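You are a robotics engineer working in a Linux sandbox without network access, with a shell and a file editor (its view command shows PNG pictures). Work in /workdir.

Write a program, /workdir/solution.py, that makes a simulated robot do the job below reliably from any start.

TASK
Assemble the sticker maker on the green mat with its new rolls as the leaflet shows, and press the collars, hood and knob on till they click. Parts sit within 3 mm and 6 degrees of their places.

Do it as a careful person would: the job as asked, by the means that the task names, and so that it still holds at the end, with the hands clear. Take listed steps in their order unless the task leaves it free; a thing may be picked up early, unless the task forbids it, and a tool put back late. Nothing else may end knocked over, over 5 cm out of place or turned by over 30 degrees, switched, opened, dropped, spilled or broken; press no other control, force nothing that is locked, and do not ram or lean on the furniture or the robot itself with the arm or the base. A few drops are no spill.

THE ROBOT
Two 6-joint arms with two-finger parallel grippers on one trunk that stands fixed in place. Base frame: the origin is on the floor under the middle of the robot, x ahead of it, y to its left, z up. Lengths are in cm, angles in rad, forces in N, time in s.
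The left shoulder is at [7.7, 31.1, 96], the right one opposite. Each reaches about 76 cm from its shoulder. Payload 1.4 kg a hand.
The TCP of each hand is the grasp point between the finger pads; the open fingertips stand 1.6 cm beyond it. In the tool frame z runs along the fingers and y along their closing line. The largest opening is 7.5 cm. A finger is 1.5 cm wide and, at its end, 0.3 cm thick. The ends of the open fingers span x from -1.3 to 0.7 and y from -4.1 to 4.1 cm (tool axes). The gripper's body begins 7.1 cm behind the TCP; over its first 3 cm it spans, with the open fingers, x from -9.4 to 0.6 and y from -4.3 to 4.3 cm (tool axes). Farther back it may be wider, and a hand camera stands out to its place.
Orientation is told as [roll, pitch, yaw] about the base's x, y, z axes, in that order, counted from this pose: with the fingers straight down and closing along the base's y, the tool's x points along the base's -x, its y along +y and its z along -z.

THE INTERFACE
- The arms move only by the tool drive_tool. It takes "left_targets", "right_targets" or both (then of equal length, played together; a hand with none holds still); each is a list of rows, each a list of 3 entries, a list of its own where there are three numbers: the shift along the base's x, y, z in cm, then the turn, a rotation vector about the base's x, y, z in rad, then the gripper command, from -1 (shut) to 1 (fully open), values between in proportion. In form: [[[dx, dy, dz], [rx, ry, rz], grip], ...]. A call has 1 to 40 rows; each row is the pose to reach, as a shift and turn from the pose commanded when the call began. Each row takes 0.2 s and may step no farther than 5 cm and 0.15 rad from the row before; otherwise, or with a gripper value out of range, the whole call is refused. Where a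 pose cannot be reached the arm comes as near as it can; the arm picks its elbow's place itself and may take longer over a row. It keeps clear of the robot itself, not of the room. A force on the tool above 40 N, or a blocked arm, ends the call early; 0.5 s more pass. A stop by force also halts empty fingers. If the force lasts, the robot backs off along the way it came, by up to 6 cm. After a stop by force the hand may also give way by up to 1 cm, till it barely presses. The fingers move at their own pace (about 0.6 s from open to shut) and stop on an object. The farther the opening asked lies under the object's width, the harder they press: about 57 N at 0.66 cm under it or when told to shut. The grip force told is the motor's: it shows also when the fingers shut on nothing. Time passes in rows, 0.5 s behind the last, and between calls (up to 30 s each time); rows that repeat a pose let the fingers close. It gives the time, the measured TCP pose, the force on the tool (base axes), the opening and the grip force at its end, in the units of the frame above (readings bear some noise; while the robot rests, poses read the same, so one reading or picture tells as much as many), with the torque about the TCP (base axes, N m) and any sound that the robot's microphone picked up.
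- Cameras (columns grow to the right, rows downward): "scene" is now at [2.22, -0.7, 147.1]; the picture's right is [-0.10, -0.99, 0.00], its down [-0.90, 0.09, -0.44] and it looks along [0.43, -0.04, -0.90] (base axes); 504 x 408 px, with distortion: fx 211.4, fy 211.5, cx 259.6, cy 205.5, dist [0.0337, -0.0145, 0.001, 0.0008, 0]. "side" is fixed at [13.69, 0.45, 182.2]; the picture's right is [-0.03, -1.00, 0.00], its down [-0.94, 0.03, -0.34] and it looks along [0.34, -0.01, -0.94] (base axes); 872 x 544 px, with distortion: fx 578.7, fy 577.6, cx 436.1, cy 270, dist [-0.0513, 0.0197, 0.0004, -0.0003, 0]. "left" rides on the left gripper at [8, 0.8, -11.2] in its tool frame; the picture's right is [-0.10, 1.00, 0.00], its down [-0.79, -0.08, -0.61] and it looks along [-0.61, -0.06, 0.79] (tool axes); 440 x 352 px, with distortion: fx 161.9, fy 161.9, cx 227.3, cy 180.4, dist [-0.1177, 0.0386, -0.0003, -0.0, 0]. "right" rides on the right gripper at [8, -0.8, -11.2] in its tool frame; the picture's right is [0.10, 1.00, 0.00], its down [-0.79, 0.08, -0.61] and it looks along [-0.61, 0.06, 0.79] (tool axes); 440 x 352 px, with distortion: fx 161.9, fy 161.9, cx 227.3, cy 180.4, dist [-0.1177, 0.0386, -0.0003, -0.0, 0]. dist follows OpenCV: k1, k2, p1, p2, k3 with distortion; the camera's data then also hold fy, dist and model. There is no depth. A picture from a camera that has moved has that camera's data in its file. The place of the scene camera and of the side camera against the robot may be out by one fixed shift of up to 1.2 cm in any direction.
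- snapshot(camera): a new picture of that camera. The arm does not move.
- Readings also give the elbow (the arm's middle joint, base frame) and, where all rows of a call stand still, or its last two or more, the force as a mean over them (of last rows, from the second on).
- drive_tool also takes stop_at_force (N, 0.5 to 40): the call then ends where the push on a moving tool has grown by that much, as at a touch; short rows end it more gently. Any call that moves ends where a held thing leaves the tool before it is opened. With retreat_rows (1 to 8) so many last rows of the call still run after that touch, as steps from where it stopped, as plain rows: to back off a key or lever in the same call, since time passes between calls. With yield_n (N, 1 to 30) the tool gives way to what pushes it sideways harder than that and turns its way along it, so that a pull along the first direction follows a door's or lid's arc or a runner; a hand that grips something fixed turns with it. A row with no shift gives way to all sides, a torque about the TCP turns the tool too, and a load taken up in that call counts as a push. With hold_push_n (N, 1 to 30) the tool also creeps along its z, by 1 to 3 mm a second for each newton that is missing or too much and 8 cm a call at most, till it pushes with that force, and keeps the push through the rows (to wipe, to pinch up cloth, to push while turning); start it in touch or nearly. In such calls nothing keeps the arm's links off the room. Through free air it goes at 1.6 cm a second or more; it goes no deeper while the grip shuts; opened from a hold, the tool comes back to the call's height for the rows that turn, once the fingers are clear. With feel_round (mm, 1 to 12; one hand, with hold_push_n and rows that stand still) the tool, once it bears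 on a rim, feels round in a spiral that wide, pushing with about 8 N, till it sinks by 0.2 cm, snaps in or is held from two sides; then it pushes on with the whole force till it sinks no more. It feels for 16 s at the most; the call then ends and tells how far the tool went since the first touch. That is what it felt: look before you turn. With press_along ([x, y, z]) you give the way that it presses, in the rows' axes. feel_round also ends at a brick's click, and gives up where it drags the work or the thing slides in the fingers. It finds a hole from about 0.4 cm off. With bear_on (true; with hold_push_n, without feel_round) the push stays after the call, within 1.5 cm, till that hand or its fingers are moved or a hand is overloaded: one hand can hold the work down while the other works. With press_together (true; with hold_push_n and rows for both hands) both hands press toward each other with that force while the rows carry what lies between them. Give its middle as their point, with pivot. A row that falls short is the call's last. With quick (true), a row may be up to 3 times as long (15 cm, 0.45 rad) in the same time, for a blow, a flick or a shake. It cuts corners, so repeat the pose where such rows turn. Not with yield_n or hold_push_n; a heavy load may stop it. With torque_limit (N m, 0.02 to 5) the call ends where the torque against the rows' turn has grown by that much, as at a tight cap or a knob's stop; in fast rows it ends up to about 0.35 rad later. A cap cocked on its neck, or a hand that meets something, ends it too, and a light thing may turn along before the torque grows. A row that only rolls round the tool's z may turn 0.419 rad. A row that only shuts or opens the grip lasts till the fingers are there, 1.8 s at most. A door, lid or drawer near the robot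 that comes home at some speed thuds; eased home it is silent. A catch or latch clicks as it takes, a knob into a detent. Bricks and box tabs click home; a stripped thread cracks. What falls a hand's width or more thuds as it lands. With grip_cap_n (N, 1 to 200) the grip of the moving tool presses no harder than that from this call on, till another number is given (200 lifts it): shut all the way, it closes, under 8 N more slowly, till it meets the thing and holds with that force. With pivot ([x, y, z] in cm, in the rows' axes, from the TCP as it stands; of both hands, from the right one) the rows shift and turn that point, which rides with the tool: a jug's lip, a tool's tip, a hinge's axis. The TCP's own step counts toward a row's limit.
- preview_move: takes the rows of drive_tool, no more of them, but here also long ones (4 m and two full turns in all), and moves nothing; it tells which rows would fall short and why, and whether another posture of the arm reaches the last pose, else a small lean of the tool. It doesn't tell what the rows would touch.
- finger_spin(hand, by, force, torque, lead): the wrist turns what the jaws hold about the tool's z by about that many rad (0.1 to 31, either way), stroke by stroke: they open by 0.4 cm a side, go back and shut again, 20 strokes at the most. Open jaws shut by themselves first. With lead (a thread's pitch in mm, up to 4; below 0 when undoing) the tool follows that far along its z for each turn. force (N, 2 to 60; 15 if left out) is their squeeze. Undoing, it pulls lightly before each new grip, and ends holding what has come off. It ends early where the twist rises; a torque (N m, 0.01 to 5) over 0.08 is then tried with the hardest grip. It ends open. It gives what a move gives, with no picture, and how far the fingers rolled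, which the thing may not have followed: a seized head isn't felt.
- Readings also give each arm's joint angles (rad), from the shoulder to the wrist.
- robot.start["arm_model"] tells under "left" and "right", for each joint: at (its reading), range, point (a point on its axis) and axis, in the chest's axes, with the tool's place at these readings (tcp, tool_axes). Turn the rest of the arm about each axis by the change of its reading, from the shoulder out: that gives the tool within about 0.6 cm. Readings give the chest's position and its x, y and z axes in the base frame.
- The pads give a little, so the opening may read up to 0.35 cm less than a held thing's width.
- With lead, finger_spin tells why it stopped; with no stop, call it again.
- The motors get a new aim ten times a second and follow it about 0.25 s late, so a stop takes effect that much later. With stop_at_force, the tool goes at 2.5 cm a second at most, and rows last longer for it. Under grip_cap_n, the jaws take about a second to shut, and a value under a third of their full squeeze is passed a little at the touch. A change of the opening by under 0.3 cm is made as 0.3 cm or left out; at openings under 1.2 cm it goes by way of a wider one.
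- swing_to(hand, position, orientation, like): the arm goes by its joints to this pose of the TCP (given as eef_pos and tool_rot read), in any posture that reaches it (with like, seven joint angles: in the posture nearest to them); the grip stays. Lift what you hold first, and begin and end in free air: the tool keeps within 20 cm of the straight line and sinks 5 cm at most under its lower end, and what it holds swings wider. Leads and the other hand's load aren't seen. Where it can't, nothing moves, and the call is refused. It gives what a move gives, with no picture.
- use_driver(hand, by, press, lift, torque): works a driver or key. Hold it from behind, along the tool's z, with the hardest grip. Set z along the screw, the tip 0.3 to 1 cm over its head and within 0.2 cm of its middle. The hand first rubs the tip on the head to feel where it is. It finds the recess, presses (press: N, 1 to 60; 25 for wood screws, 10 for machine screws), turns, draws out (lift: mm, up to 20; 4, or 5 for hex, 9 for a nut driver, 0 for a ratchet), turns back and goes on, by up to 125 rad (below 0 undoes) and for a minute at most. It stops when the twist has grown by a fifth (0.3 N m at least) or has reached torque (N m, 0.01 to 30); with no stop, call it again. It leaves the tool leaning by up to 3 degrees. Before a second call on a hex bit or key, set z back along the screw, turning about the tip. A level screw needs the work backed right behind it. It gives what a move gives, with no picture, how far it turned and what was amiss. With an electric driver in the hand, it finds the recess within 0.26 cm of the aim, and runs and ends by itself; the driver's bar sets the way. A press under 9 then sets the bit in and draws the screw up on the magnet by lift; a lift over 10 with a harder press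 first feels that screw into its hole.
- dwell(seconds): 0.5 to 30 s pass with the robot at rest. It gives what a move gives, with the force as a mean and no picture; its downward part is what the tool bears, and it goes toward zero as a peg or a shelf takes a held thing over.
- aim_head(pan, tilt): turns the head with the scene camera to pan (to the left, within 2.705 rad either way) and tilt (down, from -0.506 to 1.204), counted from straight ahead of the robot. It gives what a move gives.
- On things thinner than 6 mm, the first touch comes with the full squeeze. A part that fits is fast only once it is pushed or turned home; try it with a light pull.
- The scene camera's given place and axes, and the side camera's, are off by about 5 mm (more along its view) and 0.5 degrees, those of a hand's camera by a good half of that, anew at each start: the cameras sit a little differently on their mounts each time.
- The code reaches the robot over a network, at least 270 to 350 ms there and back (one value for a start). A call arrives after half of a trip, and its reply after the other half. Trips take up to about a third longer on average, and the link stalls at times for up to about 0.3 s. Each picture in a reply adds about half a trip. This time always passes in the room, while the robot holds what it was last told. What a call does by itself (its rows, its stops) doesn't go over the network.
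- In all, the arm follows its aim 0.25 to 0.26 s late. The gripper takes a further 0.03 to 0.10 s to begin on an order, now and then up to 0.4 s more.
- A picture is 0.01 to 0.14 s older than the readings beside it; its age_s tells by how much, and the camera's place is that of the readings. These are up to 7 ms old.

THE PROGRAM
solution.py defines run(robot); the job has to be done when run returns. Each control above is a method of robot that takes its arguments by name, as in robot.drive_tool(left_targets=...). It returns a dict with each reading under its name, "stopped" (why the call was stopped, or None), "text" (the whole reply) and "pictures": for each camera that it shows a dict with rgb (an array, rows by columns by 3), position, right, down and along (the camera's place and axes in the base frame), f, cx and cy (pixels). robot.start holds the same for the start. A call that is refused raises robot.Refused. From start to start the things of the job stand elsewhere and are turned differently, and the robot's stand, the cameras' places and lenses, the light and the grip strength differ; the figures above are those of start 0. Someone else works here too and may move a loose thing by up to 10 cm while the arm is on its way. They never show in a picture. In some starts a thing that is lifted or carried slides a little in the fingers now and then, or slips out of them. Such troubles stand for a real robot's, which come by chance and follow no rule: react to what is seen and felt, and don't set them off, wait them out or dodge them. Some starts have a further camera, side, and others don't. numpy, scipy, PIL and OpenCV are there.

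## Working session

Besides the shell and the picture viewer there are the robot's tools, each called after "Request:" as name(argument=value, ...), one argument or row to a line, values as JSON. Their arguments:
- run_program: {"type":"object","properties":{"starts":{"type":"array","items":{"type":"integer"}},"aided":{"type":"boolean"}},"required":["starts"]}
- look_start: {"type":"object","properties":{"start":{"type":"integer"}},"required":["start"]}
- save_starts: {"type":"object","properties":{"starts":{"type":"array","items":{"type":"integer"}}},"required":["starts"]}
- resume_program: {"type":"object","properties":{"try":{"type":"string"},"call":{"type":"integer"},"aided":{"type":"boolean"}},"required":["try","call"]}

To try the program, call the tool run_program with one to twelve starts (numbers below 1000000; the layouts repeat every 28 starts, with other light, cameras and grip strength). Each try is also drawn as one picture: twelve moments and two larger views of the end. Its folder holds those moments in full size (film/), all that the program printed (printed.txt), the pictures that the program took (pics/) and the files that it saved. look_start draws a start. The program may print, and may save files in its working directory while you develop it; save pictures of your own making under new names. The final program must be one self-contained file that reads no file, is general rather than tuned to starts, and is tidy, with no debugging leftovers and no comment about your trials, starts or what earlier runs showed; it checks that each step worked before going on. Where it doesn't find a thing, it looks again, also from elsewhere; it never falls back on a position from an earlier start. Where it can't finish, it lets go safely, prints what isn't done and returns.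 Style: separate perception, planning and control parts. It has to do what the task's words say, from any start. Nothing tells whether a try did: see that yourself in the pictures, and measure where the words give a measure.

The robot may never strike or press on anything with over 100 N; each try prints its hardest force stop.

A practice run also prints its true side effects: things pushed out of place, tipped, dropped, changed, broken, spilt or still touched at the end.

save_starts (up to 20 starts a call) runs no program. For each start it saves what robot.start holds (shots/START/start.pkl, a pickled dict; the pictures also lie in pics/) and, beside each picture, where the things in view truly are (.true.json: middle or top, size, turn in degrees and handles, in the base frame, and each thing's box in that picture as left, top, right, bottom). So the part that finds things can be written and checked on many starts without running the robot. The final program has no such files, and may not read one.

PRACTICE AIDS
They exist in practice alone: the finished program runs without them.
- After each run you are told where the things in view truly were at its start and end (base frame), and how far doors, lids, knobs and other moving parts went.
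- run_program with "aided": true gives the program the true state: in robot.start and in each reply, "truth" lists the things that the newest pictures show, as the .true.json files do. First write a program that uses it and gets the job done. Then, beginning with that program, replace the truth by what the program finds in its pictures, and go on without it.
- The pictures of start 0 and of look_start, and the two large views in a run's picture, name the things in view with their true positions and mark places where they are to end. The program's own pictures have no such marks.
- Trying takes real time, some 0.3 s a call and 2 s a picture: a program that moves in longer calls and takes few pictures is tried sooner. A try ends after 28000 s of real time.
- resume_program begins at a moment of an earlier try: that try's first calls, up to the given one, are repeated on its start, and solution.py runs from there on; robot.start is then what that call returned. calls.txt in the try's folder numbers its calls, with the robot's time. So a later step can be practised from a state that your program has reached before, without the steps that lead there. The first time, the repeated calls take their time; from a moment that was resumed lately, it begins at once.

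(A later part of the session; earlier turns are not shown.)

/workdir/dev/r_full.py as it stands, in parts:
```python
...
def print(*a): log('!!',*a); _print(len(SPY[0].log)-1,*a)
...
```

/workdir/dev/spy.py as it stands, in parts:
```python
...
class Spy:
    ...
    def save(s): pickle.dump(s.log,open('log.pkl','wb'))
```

```bash
cd /workdir; wc -l solution.py; python -c "import ast;ast.parse(open('solution.py').read());print('ok')"; tail -60 solution.py
```

```text
2443 solution.py
ok
            put = plan_held(scene, self.load.part, scene.goals(step), self.arm, self.load.hold)
            if put is None or self.load.tries >= self.load.patience:
                self.set_aside()
                return False
        else:
            if any(self.inspect(part) for part in scene.loose(step.kind)):
                return False
            legs = [(plan_leg(scene, part, scene.goals(step), self.arms), part) for part in scene.loose(step.kind)]
            if not any(leg for leg, _ in legs):
                self.make_room(legs[0][1])
                return False
            leg, part = min([pair for pair in legs if pair[0]], key=lambda pair: pair[0].cost)
            seat = inverse(scene.base.frame) @ leg.put
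            self.pick(part, leg)
            if not leg.last:
                self.put_down(leg.put)
                return False
            if scene.base.lost:
                raise Mishap('the base has been moved')
            put = scene.base.frame @ seat
        self.fit(step, inverse(scene.base.frame) @ put)
        return True

    def persist(self, action, *arguments):
        """Repeats an action until it is done, getting over mishaps."""
        for _ in range(20):
            try:
                if action(*arguments):
                    return
            except (Mishap, np.linalg.LinAlgError) as mishap:
                print('Note: %s.' % mishap)
                self.recover()
        raise Impasse('too much went amiss')

    def assemble(self):
        self.persist(self.find_table)
        self.persist(self.seat_base)
        for step in STEPS:
            self.persist(self.stand_up, step)
        self.persist(self.seat_base)
        for step in STEPS:
            self.persist(self.advance, step)

    def withdraw(self):
        """Sets down what the hand may still hold, and takes the hand clear."""
        if self.use_loaded():
            self.set_aside()
        self.park()
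        return True


def run(robot):
    assembler = Assembler(robot)
    for stage in (assembler.assemble, lambda: assembler.persist(assembler.withdraw)):
        try:
            stage()
        except Impasse as impasse:
            print('Cannot go on: %s.' % impasse)
    undone = [step.kind for step in STEPS if not assembler.scene.fitted(step)]
    print('Not fitted: %s.' % ', '.join(undone) if undone else 'The sticker maker is assembled.')
```

Request:
run_program(
  starts=[63,64],
)

```text
start 63: the program ran to its end; ended at 705 s after 369 calls; force stops 0; side effects: none; picture: runs/054_start63/film.png
truly, at the start (base frame, cm): sticker maker base middle [48.3, -1.5, 77.8], turned -89.0 degrees; adhesive roll middle [28.8, 22.8, 76.8], turned -123.0 degrees; pinch roller middle [36.0, 25.1, 76.8], turned -92.0 degrees; backing paper roll middle [55.1, 24.6, 76.8], turned -88.0 degrees; pinch roller middle [59.0, 6.6, 76.8], turned 175.0 degrees; take-up spool middle [29.4, 11.5, 78.2], turned 166.0 degrees; exit guide middle [34.5, -7.8, 76.9], turned -89.0 degrees; retaining collar middle [29.9, 5.9, 75.4], turned -78.0 degrees; retaining collar middle [58.1, 19.2, 75.4], turned 43.0 degrees; clear hood middle [52.2, -25.0, 78.5], turned 95.0 degrees; winding knob middle [33.9, -24.2, 75.8], turned -174.0 degrees; green project board middle [44.9, -1.6, 74.9], turned -89.0 degrees
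truly, at the end (base frame, cm): sticker maker base middle [48.3, -1.6, 77.8], turned -89.0 degrees; adhesive roll middle [51.5, 3.6, 77.8], turned -26.0 degrees; pinch roller middle [49.4, -2.7, 77.8], turned -124.0 degrees; backing paper roll middle [44.9, 3.4, 77.8], turned -118.0 degrees; pinch roller middle [47.3, -2.8, 77.8], turned -165.0 degrees; take-up spool middle [51.9, -7.0, 79.2], turned 110.0 degrees; exit guide middle [46.9, -7.2, 77.9], turned -89.0 degrees; retaining collar middle [44.9, 3.4, 80.3], turned -55.0 degrees; retaining collar middle [51.5, 3.5, 80.3], turned 31.0 degrees; clear hood middle [48.3, -1.5, 79.6], turned -89.0 degrees; winding knob middle [51.9, -7.0, 82.3], turned -159.0 degrees
The guide has slid in the fingers.
The sticker maker is assembled.

start 64: the program ran to its end; ended at 699 s after 379 calls; force stops 0; side effects: none; picture: runs/054_start64/film.png
truly, at the start (base frame, cm): sticker maker base middle [55.1, 4.3, 77.8], turned -121.0 degrees; adhesive roll middle [56.9, 27.8, 76.8], turned -91.0 degrees; pinch roller middle [38.3, 22.9, 76.8], turned 126.0 degrees; backing paper roll middle [32.1, 9.5, 76.8], turned -2.0 degrees; pinch roller middle [38.6, 29.0, 76.8], turned 43.0 degrees; take-up spool middle [33.7, -21.7, 78.2], turned -79.0 degrees; exit guide middle [34.3, -2.8, 76.9], turned -91.0 degrees; retaining collar middle [37.2, 16.0, 75.4], turned 40.0 degrees; retaining collar middle [34.2, 24.8, 75.4], turned 170.0 degrees; clear hood middle [50.5, -19.3, 78.5], turned -91.0 degrees; winding knob middle [34.4, -11.5, 75.8], turned -148.0 degrees; green project board middle [44.9, 3.0, 74.9], turned -91.0 degrees
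truly, at the end (base frame, cm): sticker maker base middle [48.9, 6.9, 77.8], turned -122.0 degrees; adhesive roll middle [54.4, 9.4, 77.8], turned -102.0 degrees; pinch roller middle [49.2, 5.3, 77.8], turned 112.0 degrees; backing paper roll middle [48.8, 12.9, 77.8], turned 21.0 degrees; pinch roller middle [47.5, 6.4, 77.8], turned 18.0 degrees; take-up spool middle [49.0, 0.4, 79.2], turned -57.0 degrees; exit guide middle [44.7, 3.0, 77.9], turned -122.0 degrees; retaining collar middle [54.4, 9.4, 80.3], turned 45.0 degrees; retaining collar middle [48.8, 12.9, 80.3], turned 156.0 degrees; clear hood middle [49.0, 6.9, 79.6], turned -121.0 degrees; winding knob middle [49.0, 0.4, 82.3], turned -122.0 degrees
The adhesive roll has slid in the fingers.
The sticker maker is assembled.
```

View /workdir/runs/054_start64/film.png

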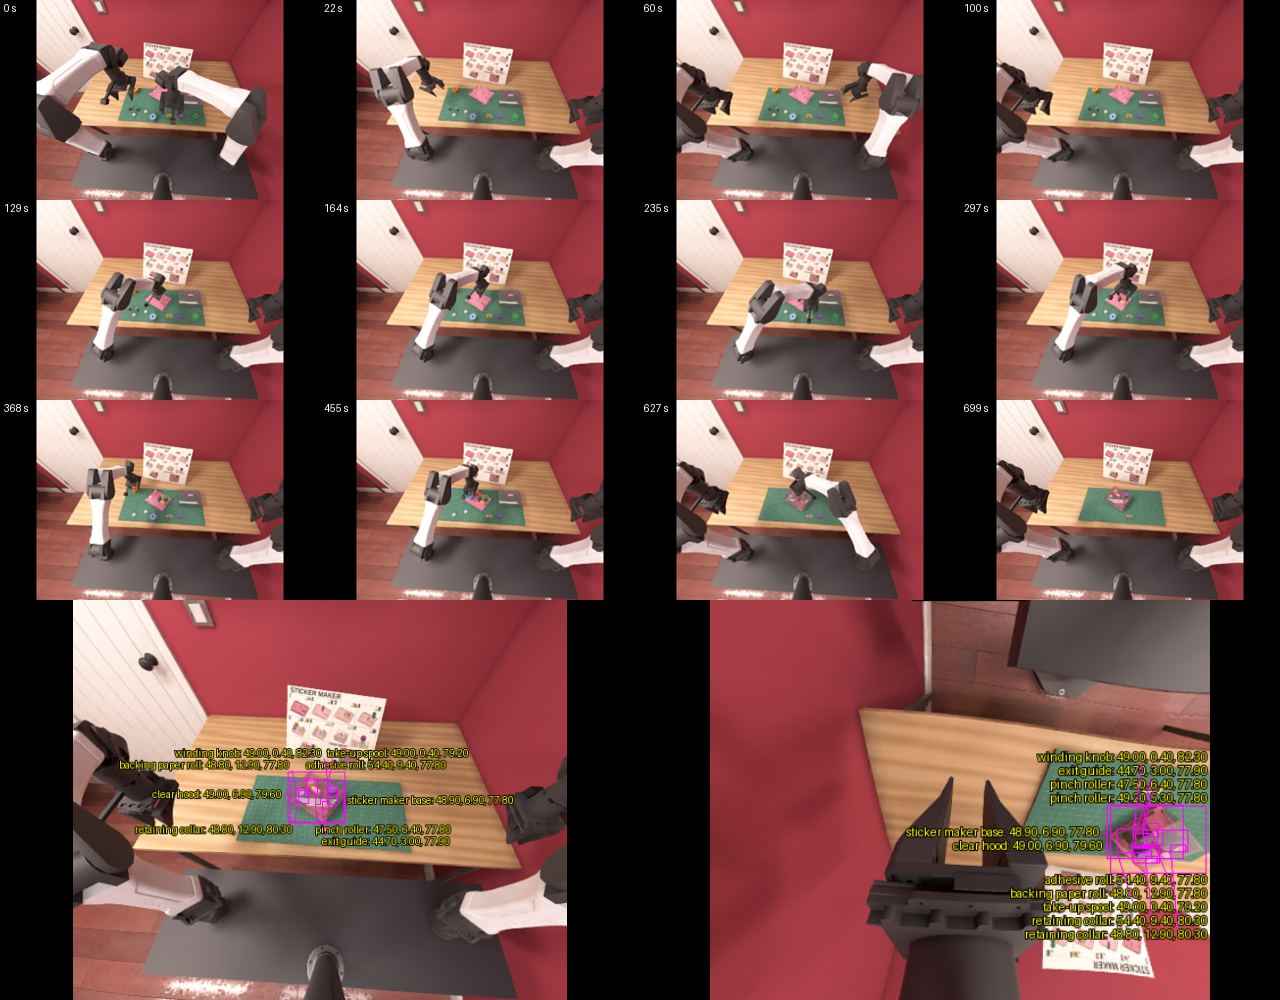

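```bash
cd /workdir; grep -n "def seat_base" -A32 solution.py
```

```text
2335:    def seat_base(self):
2336-        """Moves the bare base if it is badly placed."""
2337-        self.find_lost('base')
2338-        if self.use_loaded():
2339-            self.set_aside()
2340-            return False
2341-        goals, costs = base_goals(self.scene, self.arms)
2342-        leg = plan_leg(self.scene, self.scene.base, goals, self.arms, costs) if len(goals) else None
2343-        if leg:
2344-            self.pick(self.scene.base, leg)
2345-            self.put_down(leg.put)
2346-        return True
2347-
2348-    def stand_up(self, step):
2349-        """Brings a round part that leans or lies one carry nearer to standing; tells whether none is left.
2350-
2351-        The way to a far part is open only while the base is bare.
2352-        """
2353-        self.find_lost('base')
2354-        if self.use_loaded():
2355-            self.set_aside()
2356-            return False
2357-        for part in self.scene.loose(step.kind):
2358-            if part.kind in ROUND and not is_upright(part.frame):
2359-                if self.inspect(part):
2360-                    return False
2361-                leg = plan_leg(self.scene, part, self.scene.goals(step), self.arms)
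2362-                if leg:
2363-                    self.pick(part, leg)
2364-                    self.put_down(leg.put)
2365-                    return False
2366-        return True
2367-
```

Request:
run_program(
  starts=[65,66,67,68,69,70,71,72,73,74,75,76],
)

```text
start 65: the program ran to its end; ended at 849 s after 457 calls; force stops 0; side effects: none; picture: runs/055_start65/film.png
truly, at the start (base frame, cm): sticker maker base middle [58.2, 6.1, 77.8], turned -92.0 degrees; adhesive roll middle [59.3, 34.4, 76.8], turned -92.0 degrees; pinch roller middle [41.0, 21.3, 76.8], turned 120.0 degrees; backing paper roll middle [51.6, 23.0, 76.8], turned 26.0 degrees; pinch roller middle [49.1, 31.3, 76.8], turned 121.0 degrees; take-up spool middle [43.0, 7.8, 78.2], turned -27.0 degrees; exit guide middle [44.0, 0.7, 76.9], turned -92.0 degrees; retaining collar middle [43.8, 16.5, 75.4], turned 158.0 degrees; retaining collar middle [42.3, 30.3, 75.4], turned -144.0 degrees; clear hood middle [62.2, -18.9, 78.5], turned -138.0 degrees; winding knob middle [71.6, 3.6, 75.5], turned -118.0 degrees; green project board middle [54.7, 6.3, 74.9], turned -92.0 degrees
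truly, at the end (base frame, cm): sticker maker base middle [63.6, 19.8, 77.8], turned -91.0 degrees; adhesive roll middle [67.0, 24.8, 77.8], turned -90.0 degrees; pinch roller middle [62.5, 18.7, 77.8], turned 144.0 degrees; backing paper roll middle [60.4, 25.0, 77.8], turned 23.0 degrees; pinch roller middle [64.6, 18.6, 77.8], turned 114.0 degrees; take-up spool middle [66.9, 14.3, 79.2], turned 5.0 degrees; exit guide middle [61.8, 14.3, 77.9], turned -92.0 degrees; retaining collar middle [67.0, 24.8, 80.3], turned 174.0 degrees; retaining collar middle [60.4, 24.9, 80.3], turned -159.0 degrees; clear hood middle [63.6, 19.9, 79.6], turned -91.0 degrees; winding knob middle [66.9, 14.3, 82.3], turned -109.0 degrees
Note: there is no room to take the knob as it lies.
Note: the base is not where it was.
The knob has slid in the fingers.
The sticker maker is assembled.

start 66: the program ran to its end; ended at 955 s after 505 calls; force stops 0; side effects: none; picture: runs/055_start66/film.png
truly, at the start (base frame, cm): sticker maker base middle [58.0, -8.1, 77.8], turned 100.0 degrees; adhesive roll middle [45.4, 24.0, 76.8], turned 179.0 degrees; pinch roller middle [39.9, 23.2, 76.8], turned 39.0 degrees; backing paper roll middle [56.9, 24.6, 76.8], turned -77.0 degrees; pinch roller middle [50.1, 16.8, 76.8], turned 123.0 degrees; take-up spool middle [37.1, 3.0, 78.2], turned 44.0 degrees; exit guide middle [39.4, -14.3, 76.9], turned -90.0 degrees; retaining collar middle [59.7, 15.7, 75.4], turned 11.0 degrees; retaining collar middle [43.5, 14.3, 75.4], turned -76.0 degrees; clear hood middle [57.3, -33.1, 78.5], turned 115.0 degrees; winding knob middle [36.5, -30.6, 75.8], turned -109.0 degrees; green project board middle [49.8,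 -8.3, 74.9], turned -90.0 degrees
truly, at the end (base frame, cm): sticker maker base middle [53.5, -8.2, 77.8], turned 100.0 degrees; adhesive roll middle [51.1, -13.7, 77.8], turned 172.0 degrees; pinch roller middle [54.4, -6.8, 77.8], turned 1.0 degrees; backing paper roll middle [57.6, -12.6, 77.8], turned -95.0 degrees; pinch roller middle [52.2, -7.2, 77.8], turned 134.0 degrees; take-up spool middle [49.2, -3.3, 79.2], turned 1.0 degrees; exit guide middle [54.1, -2.5, 77.9], turned -80.0 degrees; retaining collar middle [57.6, -12.6, 80.3], turned -38.0 degrees; retaining collar middle [51.1, -13.7, 80.3], turned -92.0 degrees; clear hood middle [53.5, -8.2, 79.6], turned 100.0 degrees; winding knob middle [49.2, -3.3, 82.3], turned -74.0 degrees
Note: the base is not where it was.
The backing roll has slid in the fingers.
The sticker maker is assembled.

start 67: the program ran to its end; ended at 623 s after 350 calls; force stops 0; side effects: none; picture: runs/055_start67/film.png
truly, at the start (base frame, cm): sticker maker base middle [43.7, 4.6, 77.8], turned -90.0 degrees; adhesive roll middle [55.9, 31.2, 76.8], turned -30.0 degrees; pinch roller middle [35.0, 36.5, 76.8], turned 179.0 degrees; backing paper roll middle [24.7, 33.4, 76.8], turned 93.0 degrees; pinch roller middle [42.7, 29.6, 76.8], turned 131.0 degrees; take-up spool middle [25.7, -8.1, 78.2], turned -14.0 degrees; exit guide middle [29.8, -1.5, 76.9], turned -90.0 degrees; retaining collar middle [32.3, 24.8, 75.4], turned 76.0 degrees; retaining collar middle [34.2, 18.4, 75.4], turned 119.0 degrees; clear hood middle [46.4, -17.5, 78.5], turned -90.0 degrees; winding knob middle [33.0, -7.4, 75.8], turned 52.0 degrees; green project board middle [40.2, 4.6, 74.9],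 turned -90.0 degrees
truly, at the end (base frame, cm): sticker maker base middle [43.7, 4.6, 77.8], turned -90.0 degrees; adhesive roll middle [46.9, 9.7, 77.8], turned -69.0 degrees; pinch roller middle [42.6, 3.4, 77.8], turned 166.0 degrees; backing paper roll middle [40.4, 9.6, 77.8], turned 82.0 degrees; pinch roller middle [44.7, 3.4, 77.8], turned 106.0 degrees; take-up spool middle [47.2, -0.9, 79.2], turned 8.0 degrees; exit guide middle [42.2, -1.0, 77.9], turned -90.0 degrees; retaining collar middle [40.4, 9.6, 80.3], turned 58.0 degrees; retaining collar middle [47.0, 9.7, 80.3], turned 117.0 degrees; clear hood middle [43.7, 4.6, 79.6], turned -90.0 degrees; winding knob middle [47.2, -0.9, 82.3], turned 41.0 degrees
The sticker maker is assembled.

start 68: the program ran to its end; ended at 840 s after 460 calls; force stops 0; side effects: none; picture: runs/055_start68/film.png
truly, at the start (base frame, cm): sticker maker base middle [43.5, -2.0, 77.8], turned -90.0 degrees; adhesive roll middle [30.8, 21.9, 76.8], turned -153.0 degrees; pinch roller middle [36.9, 12.4, 76.8], turned 127.0 degrees; backing paper roll middle [44.2, 11.9, 76.8], turned -64.0 degrees; pinch roller middle [25.4, -3.8, 76.8], turned 76.0 degrees; take-up spool middle [54.3, 4.5, 78.2], turned 165.0 degrees; exit guide middle [29.5, -8.0, 76.9], turned -90.0 degrees; retaining collar middle [29.6, 2.9, 75.4], turned -174.0 degrees; retaining collar middle [49.1, 27.5, 75.4], turned 117.0 degrees; clear hood middle [44.0, -22.3, 78.5], turned 6.0 degrees; winding knob middle [23.4, 7.5, 75.6], turned 107.0 degrees; green project board middle [40.0, -2.0, 74.9], turned -90.0 degrees; sticker maker leaflet middle [71.6, 1.1, 87.3], turned -96.0 degrees
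truly, at the end (base frame, cm): sticker maker base middle [43.3, -2.0, 77.8], turned -89.0 degrees; adhesive roll middle [46.6, 3.0, 77.8], turned -175.0 degrees; pinch roller middle [42.3, -3.2, 77.8], turned -177.0 degrees; backing paper roll middle [40.0, 3.0, 77.8], turned -54.0 degrees; pinch roller middle [44.4, -3.1, 77.8], turned 49.0 degrees; take-up spool middle [46.8, -7.4, 79.2], turned 154.0 degrees; exit guide middle [41.8, -7.6, 77.9], turned -89.0 degrees; retaining collar middle [46.6, 3.1, 80.3], turned -162.0 degrees; retaining collar middle [40.0, 3.0, 80.3], turned 84.0 degrees; clear hood middle [43.3, -2.0, 79.6], turned -90.0 degrees; winding knob middle [46.8, -7.4, 82.3], turned -51.0 degrees
The roller is no longer where it was.
Note: the roller has been moved.
The sticker maker is assembled.

start 69: the program ran to its end; ended at 919 s after 499 calls; force stops 0; side effects: none; picture: runs/055_start69/film.png
truly, at the start (base frame, cm): sticker maker base middle [54.0, -1.8, 77.8], turned 110.0 degrees; adhesive roll middle [43.0, 32.0, 76.6], turned 84.0 degrees; pinch roller middle [54.6, 26.7, 76.8], turned 146.0 degrees; backing paper roll middle [46.0, 15.3, 76.8], turned -2.0 degrees; pinch roller middle [31.6, -12.2, 76.8], turned 109.0 degrees; take-up spool middle [29.6, 14.2, 78.2], turned 51.0 degrees; exit guide middle [34.5, -8.0, 76.9], turned -90.0 degrees; retaining collar middle [60.1, 19.9, 75.4], turned -82.0 degrees; retaining collar middle [51.3, 21.2, 75.4], turned -28.0 degrees; clear hood middle [49.4, -28.2, 78.5], turned 80.0 degrees; winding knob middle [28.3, -18.1, 75.5], turned -37.0 degrees; green project board middle [45.0, -2.0, 74.9], turned -90.0 degrees
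truly, at the end (base frame, cm): sticker maker base middle [53.6, -2.1, 77.8], turned 110.0 degrees; adhesive roll middle [52.2, -8.0, 77.8], turned -72.0 degrees; pinch roller middle [54.1, -0.7, 77.8], turned 180.0 degrees; backing paper roll middle [58.4, -5.7, 77.8], turned -33.0 degrees; pinch roller middle [52.2, -1.4, 77.8], turned 102.0 degrees; take-up spool middle [48.4, 1.8, 79.2], turned 49.0 degrees; exit guide middle [53.1, 3.7, 77.9], turned -70.0 degrees; retaining collar middle [58.4, -5.7, 80.3], turned -165.0 degrees; retaining collar middle [52.2, -8.0, 80.3], turned -65.0 degrees; clear hood middle [53.5, -2.2, 79.6], turned 110.0 degrees; winding knob middle [48.4, 1.8, 82.3], turned -81.0 degrees
The sticker maker is assembled.

start 70: the program ran to its end; ended at 595 s after 337 calls; force stops 0; side effects: none; picture: runs/055_start70/film.png
truly, at the start (base frame, cm): sticker maker base middle [47.3, -14.0, 77.8], turned -89.0 degrees; adhesive roll middle [45.2, 15.1, 76.8], turned -11.0 degrees; pinch roller middle [33.4, -12.0, 76.8], turned -2.0 degrees; backing paper roll middle [53.3, 8.9, 76.8], turned 27.0 degrees; pinch roller middle [38.4, 16.2, 76.8], turned -152.0 degrees; take-up spool middle [28.4, -21.8, 78.2], turned 77.0 degrees; exit guide middle [33.4, -20.3, 76.9], turned -89.0 degrees; retaining collar middle [52.2, 17.1, 75.4], turned 77.0 degrees; retaining collar middle [32.1, -15.5, 75.4], turned 2.0 degrees; clear hood middle [53.0, -32.9, 78.5], turned -9.0 degrees; winding knob middle [28.2, -28.6, 75.8], turned 90.0 degrees; green project board middle [43.8, -14.1, 74.9], turned -89.0 degrees
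truly, at the end (base frame, cm): sticker maker base middle [47.2, -14.0, 77.8], turned -88.0 degrees; adhesive roll middle [50.4, -9.0, 77.8], turned -32.0 degrees; pinch roller middle [48.3, -15.2, 77.8], turned -20.0 degrees; backing paper roll middle [43.8, -9.1, 77.8], turned 15.0 degrees; pinch roller middle [46.2, -15.3, 77.8], turned 159.0 degrees; take-up spool middle [50.7, -19.4, 79.2], turned 45.0 degrees; exit guide middle [45.6, -19.7, 77.9], turned -88.0 degrees; retaining collar middle [43.8, -9.1, 80.3], turned 43.0 degrees; retaining collar middle [50.4, -8.9, 80.3], turned -40.0 degrees; clear hood middle [47.2, -14.0, 79.6], turned -88.0 degrees; winding knob middle [50.7, -19.4, 82.3], turned 78.0 degrees
The sticker maker is assembled.

start 71: the program ran to its end; ended at 1070 s after 591 calls; force stops 0; side effects: none; picture: runs/055_start71/film.png
truly, at the start (base frame, cm): sticker maker base middle [48.6, 3.4, 77.8], turned -91.0 degrees; adhesive roll middle [62.6, 26.0, 76.6], turned -61.0 degrees; pinch roller middle [63.6, 11.4, 75.0], turned -102.0 degrees; backing paper roll middle [62.1, 1.7, 76.6], turned -25.0 degrees; pinch roller middle [38.9, 13.9, 76.8], turned -123.0 degrees; take-up spool middle [34.6, 29.5, 78.2], turned 86.0 degrees; exit guide middle [34.5, -2.3, 76.9], turned -91.0 degrees; retaining collar middle [28.7, 14.7, 75.0], turned -140.0 degrees; retaining collar middle [34.0, 14.8, 75.4], turned 105.0 degrees; clear hood middle [56.3, -18.0, 78.5], turned -100.0 degrees; winding knob middle [35.0, -23.7, 75.8], turned 41.0 degrees; green project board middle [45.2, 3.5, 74.9], turned -91.0 degrees
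truly, at the end (base frame, cm): sticker maker base middle [48.6, 3.4, 77.8], turned -91.0 degrees; adhesive roll middle [52.0, 8.4, 77.8], turned -86.0 degrees; pinch roller middle [49.6, 2.2, 77.8], turned 127.0 degrees; backing paper roll middle [45.4, 8.5, 77.8], turned -78.0 degrees; pinch roller middle [47.5, 2.2, 77.8], turned -101.0 degrees; take-up spool middle [51.8, -2.2, 79.2], turned 95.0 degrees; exit guide middle [46.9, -2.2, 77.9], turned -91.0 degrees; retaining collar middle [52.0, 8.3, 80.3], turned 134.0 degrees; retaining collar middle [45.4, 8.5, 80.3], turned 104.0 degrees; clear hood middle [48.6, 3.4, 79.6], turned -91.0 degrees; winding knob middle [51.8, -2.2, 82.3], turned 52.0 degrees
Note: the hand does not get to the collar.
The sticker maker is assembled.

start 72: the program ran to its end; ended at 711 s after 389 calls; force stops 0; side effects: none; picture: runs/055_start72/film.png
truly, at the start (base frame, cm): sticker maker base middle [48.5, -12.0, 77.8], turned -90.0 degrees; adhesive roll middle [48.7, 8.6, 76.8], turned 140.0 degrees; pinch roller middle [58.9, -2.2, 76.8], turned 32.0 degrees; backing paper roll middle [62.4, 6.4, 76.5], turned -124.0 degrees; pinch roller middle [55.3, 10.6, 76.8], turned -101.0 degrees; take-up spool middle [29.1, -36.7, 78.2], turned 12.0 degrees; exit guide middle [34.5, -18.0, 76.9], turned -90.0 degrees; retaining collar middle [39.2, 14.6, 75.4], turned -118.0 degrees; retaining collar middle [42.8, 18.9, 75.4], turned -2.0 degrees; clear hood middle [51.1, -37.1, 78.5], turned -143.0 degrees; winding knob middle [29.8, -23.7, 75.8], turned -54.0 degrees; green project board middle [45.0, -12.0, 74.9], turned -90.0 degrees
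truly, at the end (base frame, cm): sticker maker base middle [48.4, -12.1, 77.8], turned -90.0 degrees; adhesive roll middle [51.7, -7.0, 77.8], turned 130.0 degrees; pinch roller middle [49.5, -13.2, 77.8], turned 17.0 degrees; backing paper roll middle [45.1, -7.1, 77.8], turned 116.0 degrees; pinch roller middle [47.4, -13.2, 77.8], turned -142.0 degrees; take-up spool middle [51.8, -17.5, 79.2], turned 9.0 degrees; exit guide middle [46.9, -17.7, 77.9], turned -90.0 degrees; retaining collar middle [51.7, -7.0, 80.3], turned -146.0 degrees; retaining collar middle [45.1, -7.0, 80.3], turned -27.0 degrees; clear hood middle [48.5, -12.0, 79.6], turned -90.0 degrees; winding knob middle [51.8, -17.5, 82.3], turned -52.0 degrees
The hood has slid in the fingers.
The sticker maker is assembled.

start 73: the program ran to its end; ended at 1132 s after 567 calls; force stops 0; side effects: none; picture: runs/055_start73/film.png
truly, at the start (base frame, cm): sticker maker base middle [42.9, 0.3, 77.8], turned 93.0 degrees; adhesive roll middle [30.4, 13.9, 76.8], turned -152.0 degrees; pinch roller middle [21.5, 3.2, 75.0], turned -89.0 degrees; backing paper roll middle [45.5, 29.8, 76.8], turned 99.0 degrees; pinch roller middle [24.6, 10.3, 76.8], turned 1.0 degrees; take-up spool middle [61.5, 22.5, 76.1], turned -93.0 degrees; exit guide middle [29.5, -3.0, 76.9], turned -90.0 degrees; retaining collar middle [56.4, 32.0, 75.2], turned 125.0 degrees; retaining collar middle [39.8, 21.4, 75.4], turned -109.0 degrees; clear hood middle [44.1, -21.5, 78.5], turned -107.0 degrees; winding knob middle [24.2, -16.7, 75.8], turned 111.0 degrees; green project board middle [40.0, 3.0, 74.9], turned -90.0 degrees
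truly, at the end (base frame, cm): sticker maker base middle [42.9, 0.2, 77.8], turned 93.0 degrees; adhesive roll middle [39.9, -5.0, 77.8], turned -171.0 degrees; pinch roller middle [43.9, 1.4, 77.8], turned -7.0 degrees; backing paper roll middle [46.5, -4.6, 77.8], turned 63.0 degrees; pinch roller middle [41.7, 1.3, 77.8], turned -46.0 degrees; take-up spool middle [39.2, 5.5, 79.2], turned -85.0 degrees; exit guide middle [44.2, 5.9, 77.9], turned -87.0 degrees; retaining collar middle [46.5, -4.6, 80.3], turned 82.0 degrees; retaining collar middle [39.9, -5.0, 80.3], turned -143.0 degrees; clear hood middle [42.9, 0.2, 79.6], turned 94.0 degrees; winding knob middle [39.2, 5.5, 82.3], turned 137.0 degrees
Note: the roller is not to be seen from here.
Note: the hand does not get to the collar.
Note: there is no room to take the collar as it lies.
The collar is no longer where it was.
The sticker maker is assembled.

start 74: the program ran to its end; ended at 931 s after 474 calls; force stops 0; side effects: none; picture: runs/055_start74/film.png
truly, at the start (base frame, cm): sticker maker base middle [53.5, 3.0, 77.8], turned -90.0 degrees; adhesive roll middle [58.0, 28.5, 76.8], turned -90.0 degrees; pinch roller middle [53.0, 25.2, 76.8], turned -117.0 degrees; backing paper roll middle [55.0, 17.8, 76.8], turned -169.0 degrees; pinch roller middle [41.8, 14.4, 76.8], turned 44.0 degrees; take-up spool middle [57.1, 41.6, 76.1], turned -12.0 degrees; exit guide middle [39.5, -3.0, 76.9], turned -90.0 degrees; retaining collar middle [66.4, 24.1, 75.1], turned -54.0 degrees; retaining collar middle [36.4, 28.0, 75.4], turned -145.0 degrees; clear hood middle [55.4, -22.6, 78.5], turned 113.0 degrees; winding knob middle [33.4, 9.7, 75.6], turned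 -108.0 degrees; green project board middle [50.0, 3.0, 74.9], turned -90.0 degrees
truly, at the end (base frame, cm): sticker maker base middle [53.3, 2.8, 77.8], turned -90.0 degrees; adhesive roll middle [56.6, 8.0, 77.8], turned -115.0 degrees; pinch roller middle [54.4, 1.7, 77.8], turned -161.0 degrees; backing paper roll middle [50.0, 7.8, 77.8], turned 178.0 degrees; pinch roller middle [52.3, 1.7, 77.8], turned 57.0 degrees; take-up spool middle [56.8, -2.6, 79.2], turned 177.0 degrees; exit guide middle [51.7, -2.8, 77.9], turned -90.0 degrees; retaining collar middle [56.6, 7.9, 80.3], turned -19.0 degrees; retaining collar middle [50.0, 7.9, 80.3], turned -172.0 degrees; clear hood middle [53.3, 2.9, 79.6], turned -90.0 degrees; winding knob middle [56.8, -2.6, 82.3], turned -94.0 degrees
Note: the collar is not to be seen from here.
The sticker maker is assembled.

start 75: the program ran to its end; ended at 860 s after 464 calls; force stops 0; side effects: none; picture: runs/055_start75/film.png
truly, at the start (base frame, cm): sticker maker base middle [61.8, -3.6, 77.8], turned 34.0 degrees; adhesive roll middle [62.3, 29.2, 76.6], turned -49.0 degrees; pinch roller middle [38.1, 7.4, 76.8], turned -90.0 degrees; backing paper roll middle [43.4, 24.2, 76.8], turned -97.0 degrees; pinch roller middle [66.2, 20.6, 76.8], turned 48.0 degrees; take-up spool middle [56.5, 20.4, 78.2], turned -132.0 degrees; exit guide middle [43.3, -10.9, 76.9], turned -90.0 degrees; retaining collar middle [49.0, 25.8, 75.4], turned 85.0 degrees; retaining collar middle [56.9, 14.5, 75.4], turned 2.0 degrees; clear hood middle [57.8, -27.4, 78.5], turned -15.0 degrees; winding knob middle [39.0, -10.9, 75.8], turned -153.0 degrees
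truly, at the end (base frame, cm): sticker maker base middle [51.8, 1.3, 77.8], turned 49.0 degrees; adhesive roll middle [46.0, -0.3, 77.8], turned -25.0 degrees; pinch roller middle [51.7, 2.9, 77.8], turned -86.0 degrees; backing paper roll middle [50.9, -4.7, 77.8], turned -126.0 degrees; pinch roller middle [53.3, 1.5, 77.8], turned 18.0 degrees; take-up spool middle [52.8, 7.7, 79.2], turned -172.0 degrees; exit guide middle [56.6, 4.5, 77.9], turned -132.0 degrees; retaining collar middle [46.0, -0.3, 80.3], turned 50.0 degrees; retaining collar middle [51.0, -4.6, 80.3], turned -46.0 degrees; clear hood middle [51.7, 1.3, 79.6], turned 49.0 degrees; winding knob middle [52.8, 7.7, 82.3], turned -123.0 degrees
The adhesive roll is no longer where it was.
The adhesive roll is no longer where it was.
The sticker maker is assembled.

start 76: the program ran to its end; ended at 928 s after 465 calls; force stops 0; side effects: none; picture: runs/055_start76/film.png
truly, at the start (base frame, cm): sticker maker base middle [46.1, -1.3, 77.8], turned 60.0 degrees; adhesive roll middle [47.0, 26.9, 76.8], turned 6.0 degrees; pinch roller middle [36.5, -19.5, 76.8], turned -12.0 degrees; backing paper roll middle [55.3, 19.4, 76.8], turned -55.0 degrees; pinch roller middle [31.7, 11.4, 76.8], turned -42.0 degrees; take-up spool middle [38.7, 21.0, 78.2], turned 127.0 degrees; exit guide middle [29.5, -8.0, 76.9], turned -90.0 degrees; retaining collar middle [30.9, 25.9, 75.4], turned -162.0 degrees; retaining collar middle [23.6, 8.0, 75.2], turned -95.0 degrees; clear hood middle [46.0, -24.2, 78.5], turned -90.0 degrees; winding knob middle [29.9, -16.1, 75.8], turned 38.0 degrees; green project board middle [40.0, -2.0, 74.9], turned -90.0 degrees
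truly, at the end (base frame, cm): sticker maker base middle [46.1, -1.4, 77.8], turned 60.0 degrees; adhesive roll middle [40.6, -4.0, 77.8], turned -36.0 degrees; pinch roller middle [47.6, -0.8, 77.8], turned -47.0 degrees; backing paper roll middle [46.4, -7.3, 77.8], turned -86.0 degrees; pinch roller middle [45.7, 0.2, 77.8], turned -46.0 degrees; take-up spool middle [45.8, 5.2, 79.2], turned 95.0 degrees; exit guide middle [50.2, 2.7, 77.9], turned -120.0 degrees; retaining collar middle [46.4, -7.3, 80.3], turned -142.0 degrees; retaining collar middle [40.6, -4.1, 80.3], turned -176.0 degrees; clear hood middle [46.0, -1.4, 79.6], turned 60.0 degrees; winding knob middle [45.8, 5.2, 82.3], turned 71.0 degrees
Note: the collar is not to be seen from here.
Note: the collar is not to be seen from here.
Note: the collar is not to be seen from here.
Note: there is no room to take the collar as it lies.
The sticker maker is assembled.
```

```bash
cd /workdir; ls runs/055_start65 runs/055_start65/film; grep -n -i "guide" solution.py | head -70
```

```text
runs/055_start65:
calls.txt
film
film.png
pics
printed.txt
solution.py

runs/055_start65/film:
00_0s.png
01_20s.png
02_59s.png
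03_101s.png
04_152s.png
05_192s.png
06_276s.png
07_344s.png
08_483s.png
09_601s.png
10_785s.png
11_849s.png
542:    'guide': [Box(0, 0, 1.7, .19, 0, 4.)],
725:         'guide': [('yellow', [SHAPES['guide'][0]._replace(low=HOLDER.high)])],
731:          'guide': ([2.6, .2], 1.), 'collar': ([.6], 1.2), 'roller': ([1.], 1.1)}
733:ENDS_ALIKE = ('roller', 'adhesive roll', 'backing roll', 'collar', 'guide')
749:    if kind == 'guide':
836:    if kind == 'guide':
968:        if kind == 'guide':
1025:KIT = ['base', 'hood', 'guide', 'adhesive roll', 'backing roll', 'spool', 'knob', 'collar', 'collar',
1074:        if part.kind == 'guide' and self.holder is not None and HOLDER not in self.outline(part):
1079:        """The poses of the slots that the guide may stand in."""
1091:        """A part's shape; the guide's with its holder, the base's with the parts that sit on it."""
1093:        if part.kind == 'guide' and part.frame is not None and self.holder is not None:
1104:        if not view.on_grid or is_upright(part.frame) and self.outline(part) != SHAPES['guide']:
1151:        if part.kind == 'guide' and self.holder is None and is_upright(frame) and frame[2, 3] < PLATE_TOP / 2:
1165:         + [Step('guide', flat_pose(SLOT.x, SLOT.y, PLATE_TOP), 1.08, 1.08, False),
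1182:    'guide': [Handle((0, 0, 2.9), [90, 270], 3.4, .6, .3, 0), Handle((0, 0, 3.1), [0, 180], .38, .9, .3, 1.5)],
1234:    """Holds for the guide as it lies flat: a corner of each fingertip takes an edge, just above the ground."""
1235:    plate, holds = SHAPES['guide'][0], []
1273:    return holds + (flat_holds(gap) if kind == 'guide' else end_holds(kind, gap) if 'roll' in kind else [])
1405:    The thin guide falls over easily, so it is rather laid flat.
1410:    if part.kind == 'guide':
1865:        """How often it is tried before it is gripped anew. The guide is hard to set down."""
1866:        return 2 if self.part.kind == 'guide' or not self.slid else 1
1872:        turn *= self.part.kind == 'guide'
1878:        turn = about(2, wrapped(yaw_of(seat) - yaw_of(held)) * (self.part.kind == 'guide'))
2073:        if part.kind == 'guide' and not is_upright(part.frame):
2145:            askew = abs(twist_between(aim, self.arm.pose @ load.frame)[5]) > .035 and step.kind == 'guide'
2227:        if step.kind == 'guide':
2228:            self.check_guide(load.part)
2230:    def check_guide(self, guide):
2231:        """The guide may lean in its slot, which does not show from every side."""
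2232:        seat, frame = guide.seat, self.scene.frame_of(guide)
2233:        self.scene.lose(guide)
2235:        fit = refined(guide.shape, frame, self.scene.views[guide.valid_from:], self.scene.things())
2236:        if fit.support < .42 and self.scene.find(guide) and tilt_of(guide.frame) > .15:
2237:            raise Mishap('the guide leans in its slot')
2238:        guide.frame, guide.seat = None, seat
```

View /workdir/runs/055_start65/film.png

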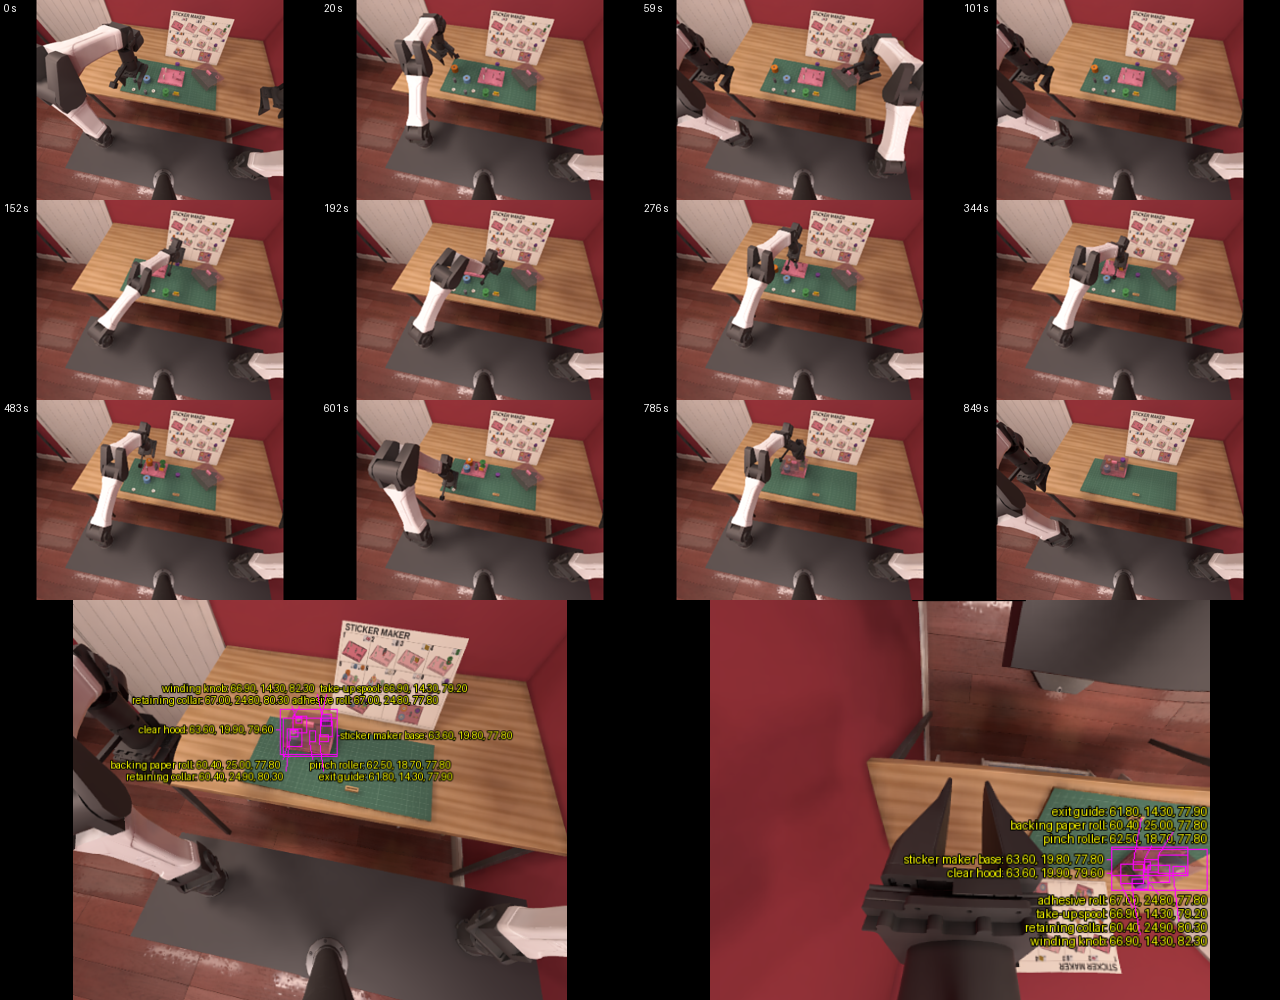

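```bash
cd /workdir; python -c "
from PIL import Image
import glob
a=Image.open('runs/055_start65/film/11_849s.png'); print(a.size)
w,h=a.size
b=a.crop((int(w*.3),int(h*.2),int(w*.75),int(h*.6))).resize((int(w*.45*4),int(h*.4*4)),Image.LANCZOS); b.save('/tmp/e65.png')
"; ls runs/055_start65/pics | tail -5; sed -n 525,560p solution.py; grep -n "def base_goals" -A45 solution.py
```

```text
(640, 400)
490_left.png
494_left.json
494_left.png
498_left.json
498_left.png
HOOD_BAR = Box(0, 0, 1.93, .63, 5.3, 7.2)
HOOD_RING = [Cylinder(SPOOL_PIN.x, SPOOL_PIN.y, radius, 5.33, 5.33) for radius in (.81, 1.13)]
HOLDER = Box(0, 0, 2.3, .8, 0, .97)
TRUNK = Box(0, 0, TRUNK_FRONT, 40., 60., TRUNK_TOP)
SPOOL_FLANGE = Cylinder(0, 0, 2.1, 4.1, 5.)
SPOOL_NECK = Cylinder(0, 0, .69, 5., 5.5)
SPOOL_STUB = Cylinder(0, 0, .39, 5.5, 6.5)


def bored(radius, height, bore):
    return [Cylinder(0, 0, radius, 0, height)] + [Cylinder(0, 0, bore, z, z) for z in (0, height)]


SHAPES = {
    'base': [Box(0, 0, 9., 7., 0, PLATE_TOP), SPOOL_PIN, SLOT_BLOCK, SLOT, *ROLLER_PINS, *SPINDLES,
             *SPINDLE_STUBS, *RAILS],
    'roller': bored(1., 3.8, .3),
    'guide': [Box(0, 0, 1.7, .19, 0, 4.)],
    'spool': [Cylinder(0, 0, 2.1, 0, .3), Cylinder(0, 0, 1.19, .3, 4.1), SPOOL_FLANGE, SPOOL_NECK,
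              SPOOL_STUB, Cylinder(0, 0, .41, 0, 0)],
    'adhesive roll': bored(2.5, 3.8, .62),
    'backing roll': bored(2.5, 3.8, .62),
    'collar': bored(1.18, .95, .36),
    'hood': [HOOD_SHELL, HOOD_BAR, *HOOD_RING],
    'knob': bored(1.66, 1.8, .38)[:2],
}


def opaque(shape):
    return [solid for solid in shape if solid is not HOOD_SHELL]


def volume_points(shape, step, inset=0.):
    """Points all through a shape and on its faces, which lie by the inset within the true ones."""
    clouds = []
    for solid in shape:
1492:def base_goals(scene, arms):
1493-    """Poses, with costs, to which the base is worth moving.
1494-
1495-    It is, if it overhangs the mat, lies far off, or bars the low way to a part beyond it.
1496-    """
1497-    pins = np.array([step.seat[:3, 3] for step in STEPS])
1498-    far_parts = [part for part in scene.parts[1:] if part.frame is not None and reach_to(part.frame[:3, 3], arms) > 60]
1499-    approaches = [ways_to_take(scene, part, arms) for part in far_parts]
1500-
1501-    def strain(frames):
1502-        points = apply(frames, pins)[..., :2]
1503-        overhang = (abs(points) - MAT_HALF + 1.5).max((-1, -2))
1504-        barred = sum(np.max([clearance(inverse(frames) @ tool, balls, [(SHAPES['base'], np.eye(4))])
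1505-                             for tool, balls in ways], 0) < .6 for ways in approaches if ways)
1506-        return .4 * np.maximum(reach_to(points, arms).max(-1) - 57, 0) + 8 * (overhang > 0) + 8 * barred
1507-
1508-    here = scene.base.frame
1509-    turns = about(2, yaw_of(here) + np.radians([0, -15, 15]))
1510-    frames, costs = free_poses('base', turns, scene.things(scene.base) + scene.furniture, 99, 0., here[:3, 3])
1511-    costs = strain(frames) + costs + .05 * length(frames[:, :2, 3] - here[:2, 3])
1512-    costs += abs(wrapped(yaw_of(frames) - yaw_of(here)))
1513-    worthwhile = [k for k in np.argsort(costs)[:20] if costs[k] < strain(here) - .5]
1514-    return frames[worthwhile], costs[worthwhile]
1515-
1516-
1517-# ---- Free moves and viewpoints ----
1518-
1519-def raised(tool, balls, obstacles, least):
1520-    """The pose straight above, by least or more, at which the hand is well clear of everything."""
1521-    tools = shifted(tool, np.outer(least + np.arange(0, 12, .5), UP))
1522-    return tools[np.argmax(np.r_[clearance(tools[:-1], balls, obstacles) > 1.3, True])]
1523-
1524-
1525-def lifted(arm, tool, level):
1526-    """The pose raised to a level, and moved along the arm's reach as far as its joints need."""
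1527-    inward = unit((arm.shoulder - tool[:3, 3]) * [1, 1, 0])
1528-    rise = max(level - tool[2, 3], 0)
1529-    ways = np.array(sorted(range(-6, 16), key=abs)) * min(rise / 6, 1)
1530-    tools = shifted(tool, rise * UP + np.outer(ways, inward))
1531-    return tools[np.argmax(np.minimum(arm.model.margin(tools), .12))]
1532-
1533-
1534-def safe_route(arm, goal, balls, obstacles, lowest):
1535-    """Poses by which the hand goes up, over everything at the least height that will do, and down."""
1536-    best, start = None, arm.pose
1537-    spare = np.maximum(1.8 - clearance(np.array([start, goal]), balls, obstacles), 0)
```

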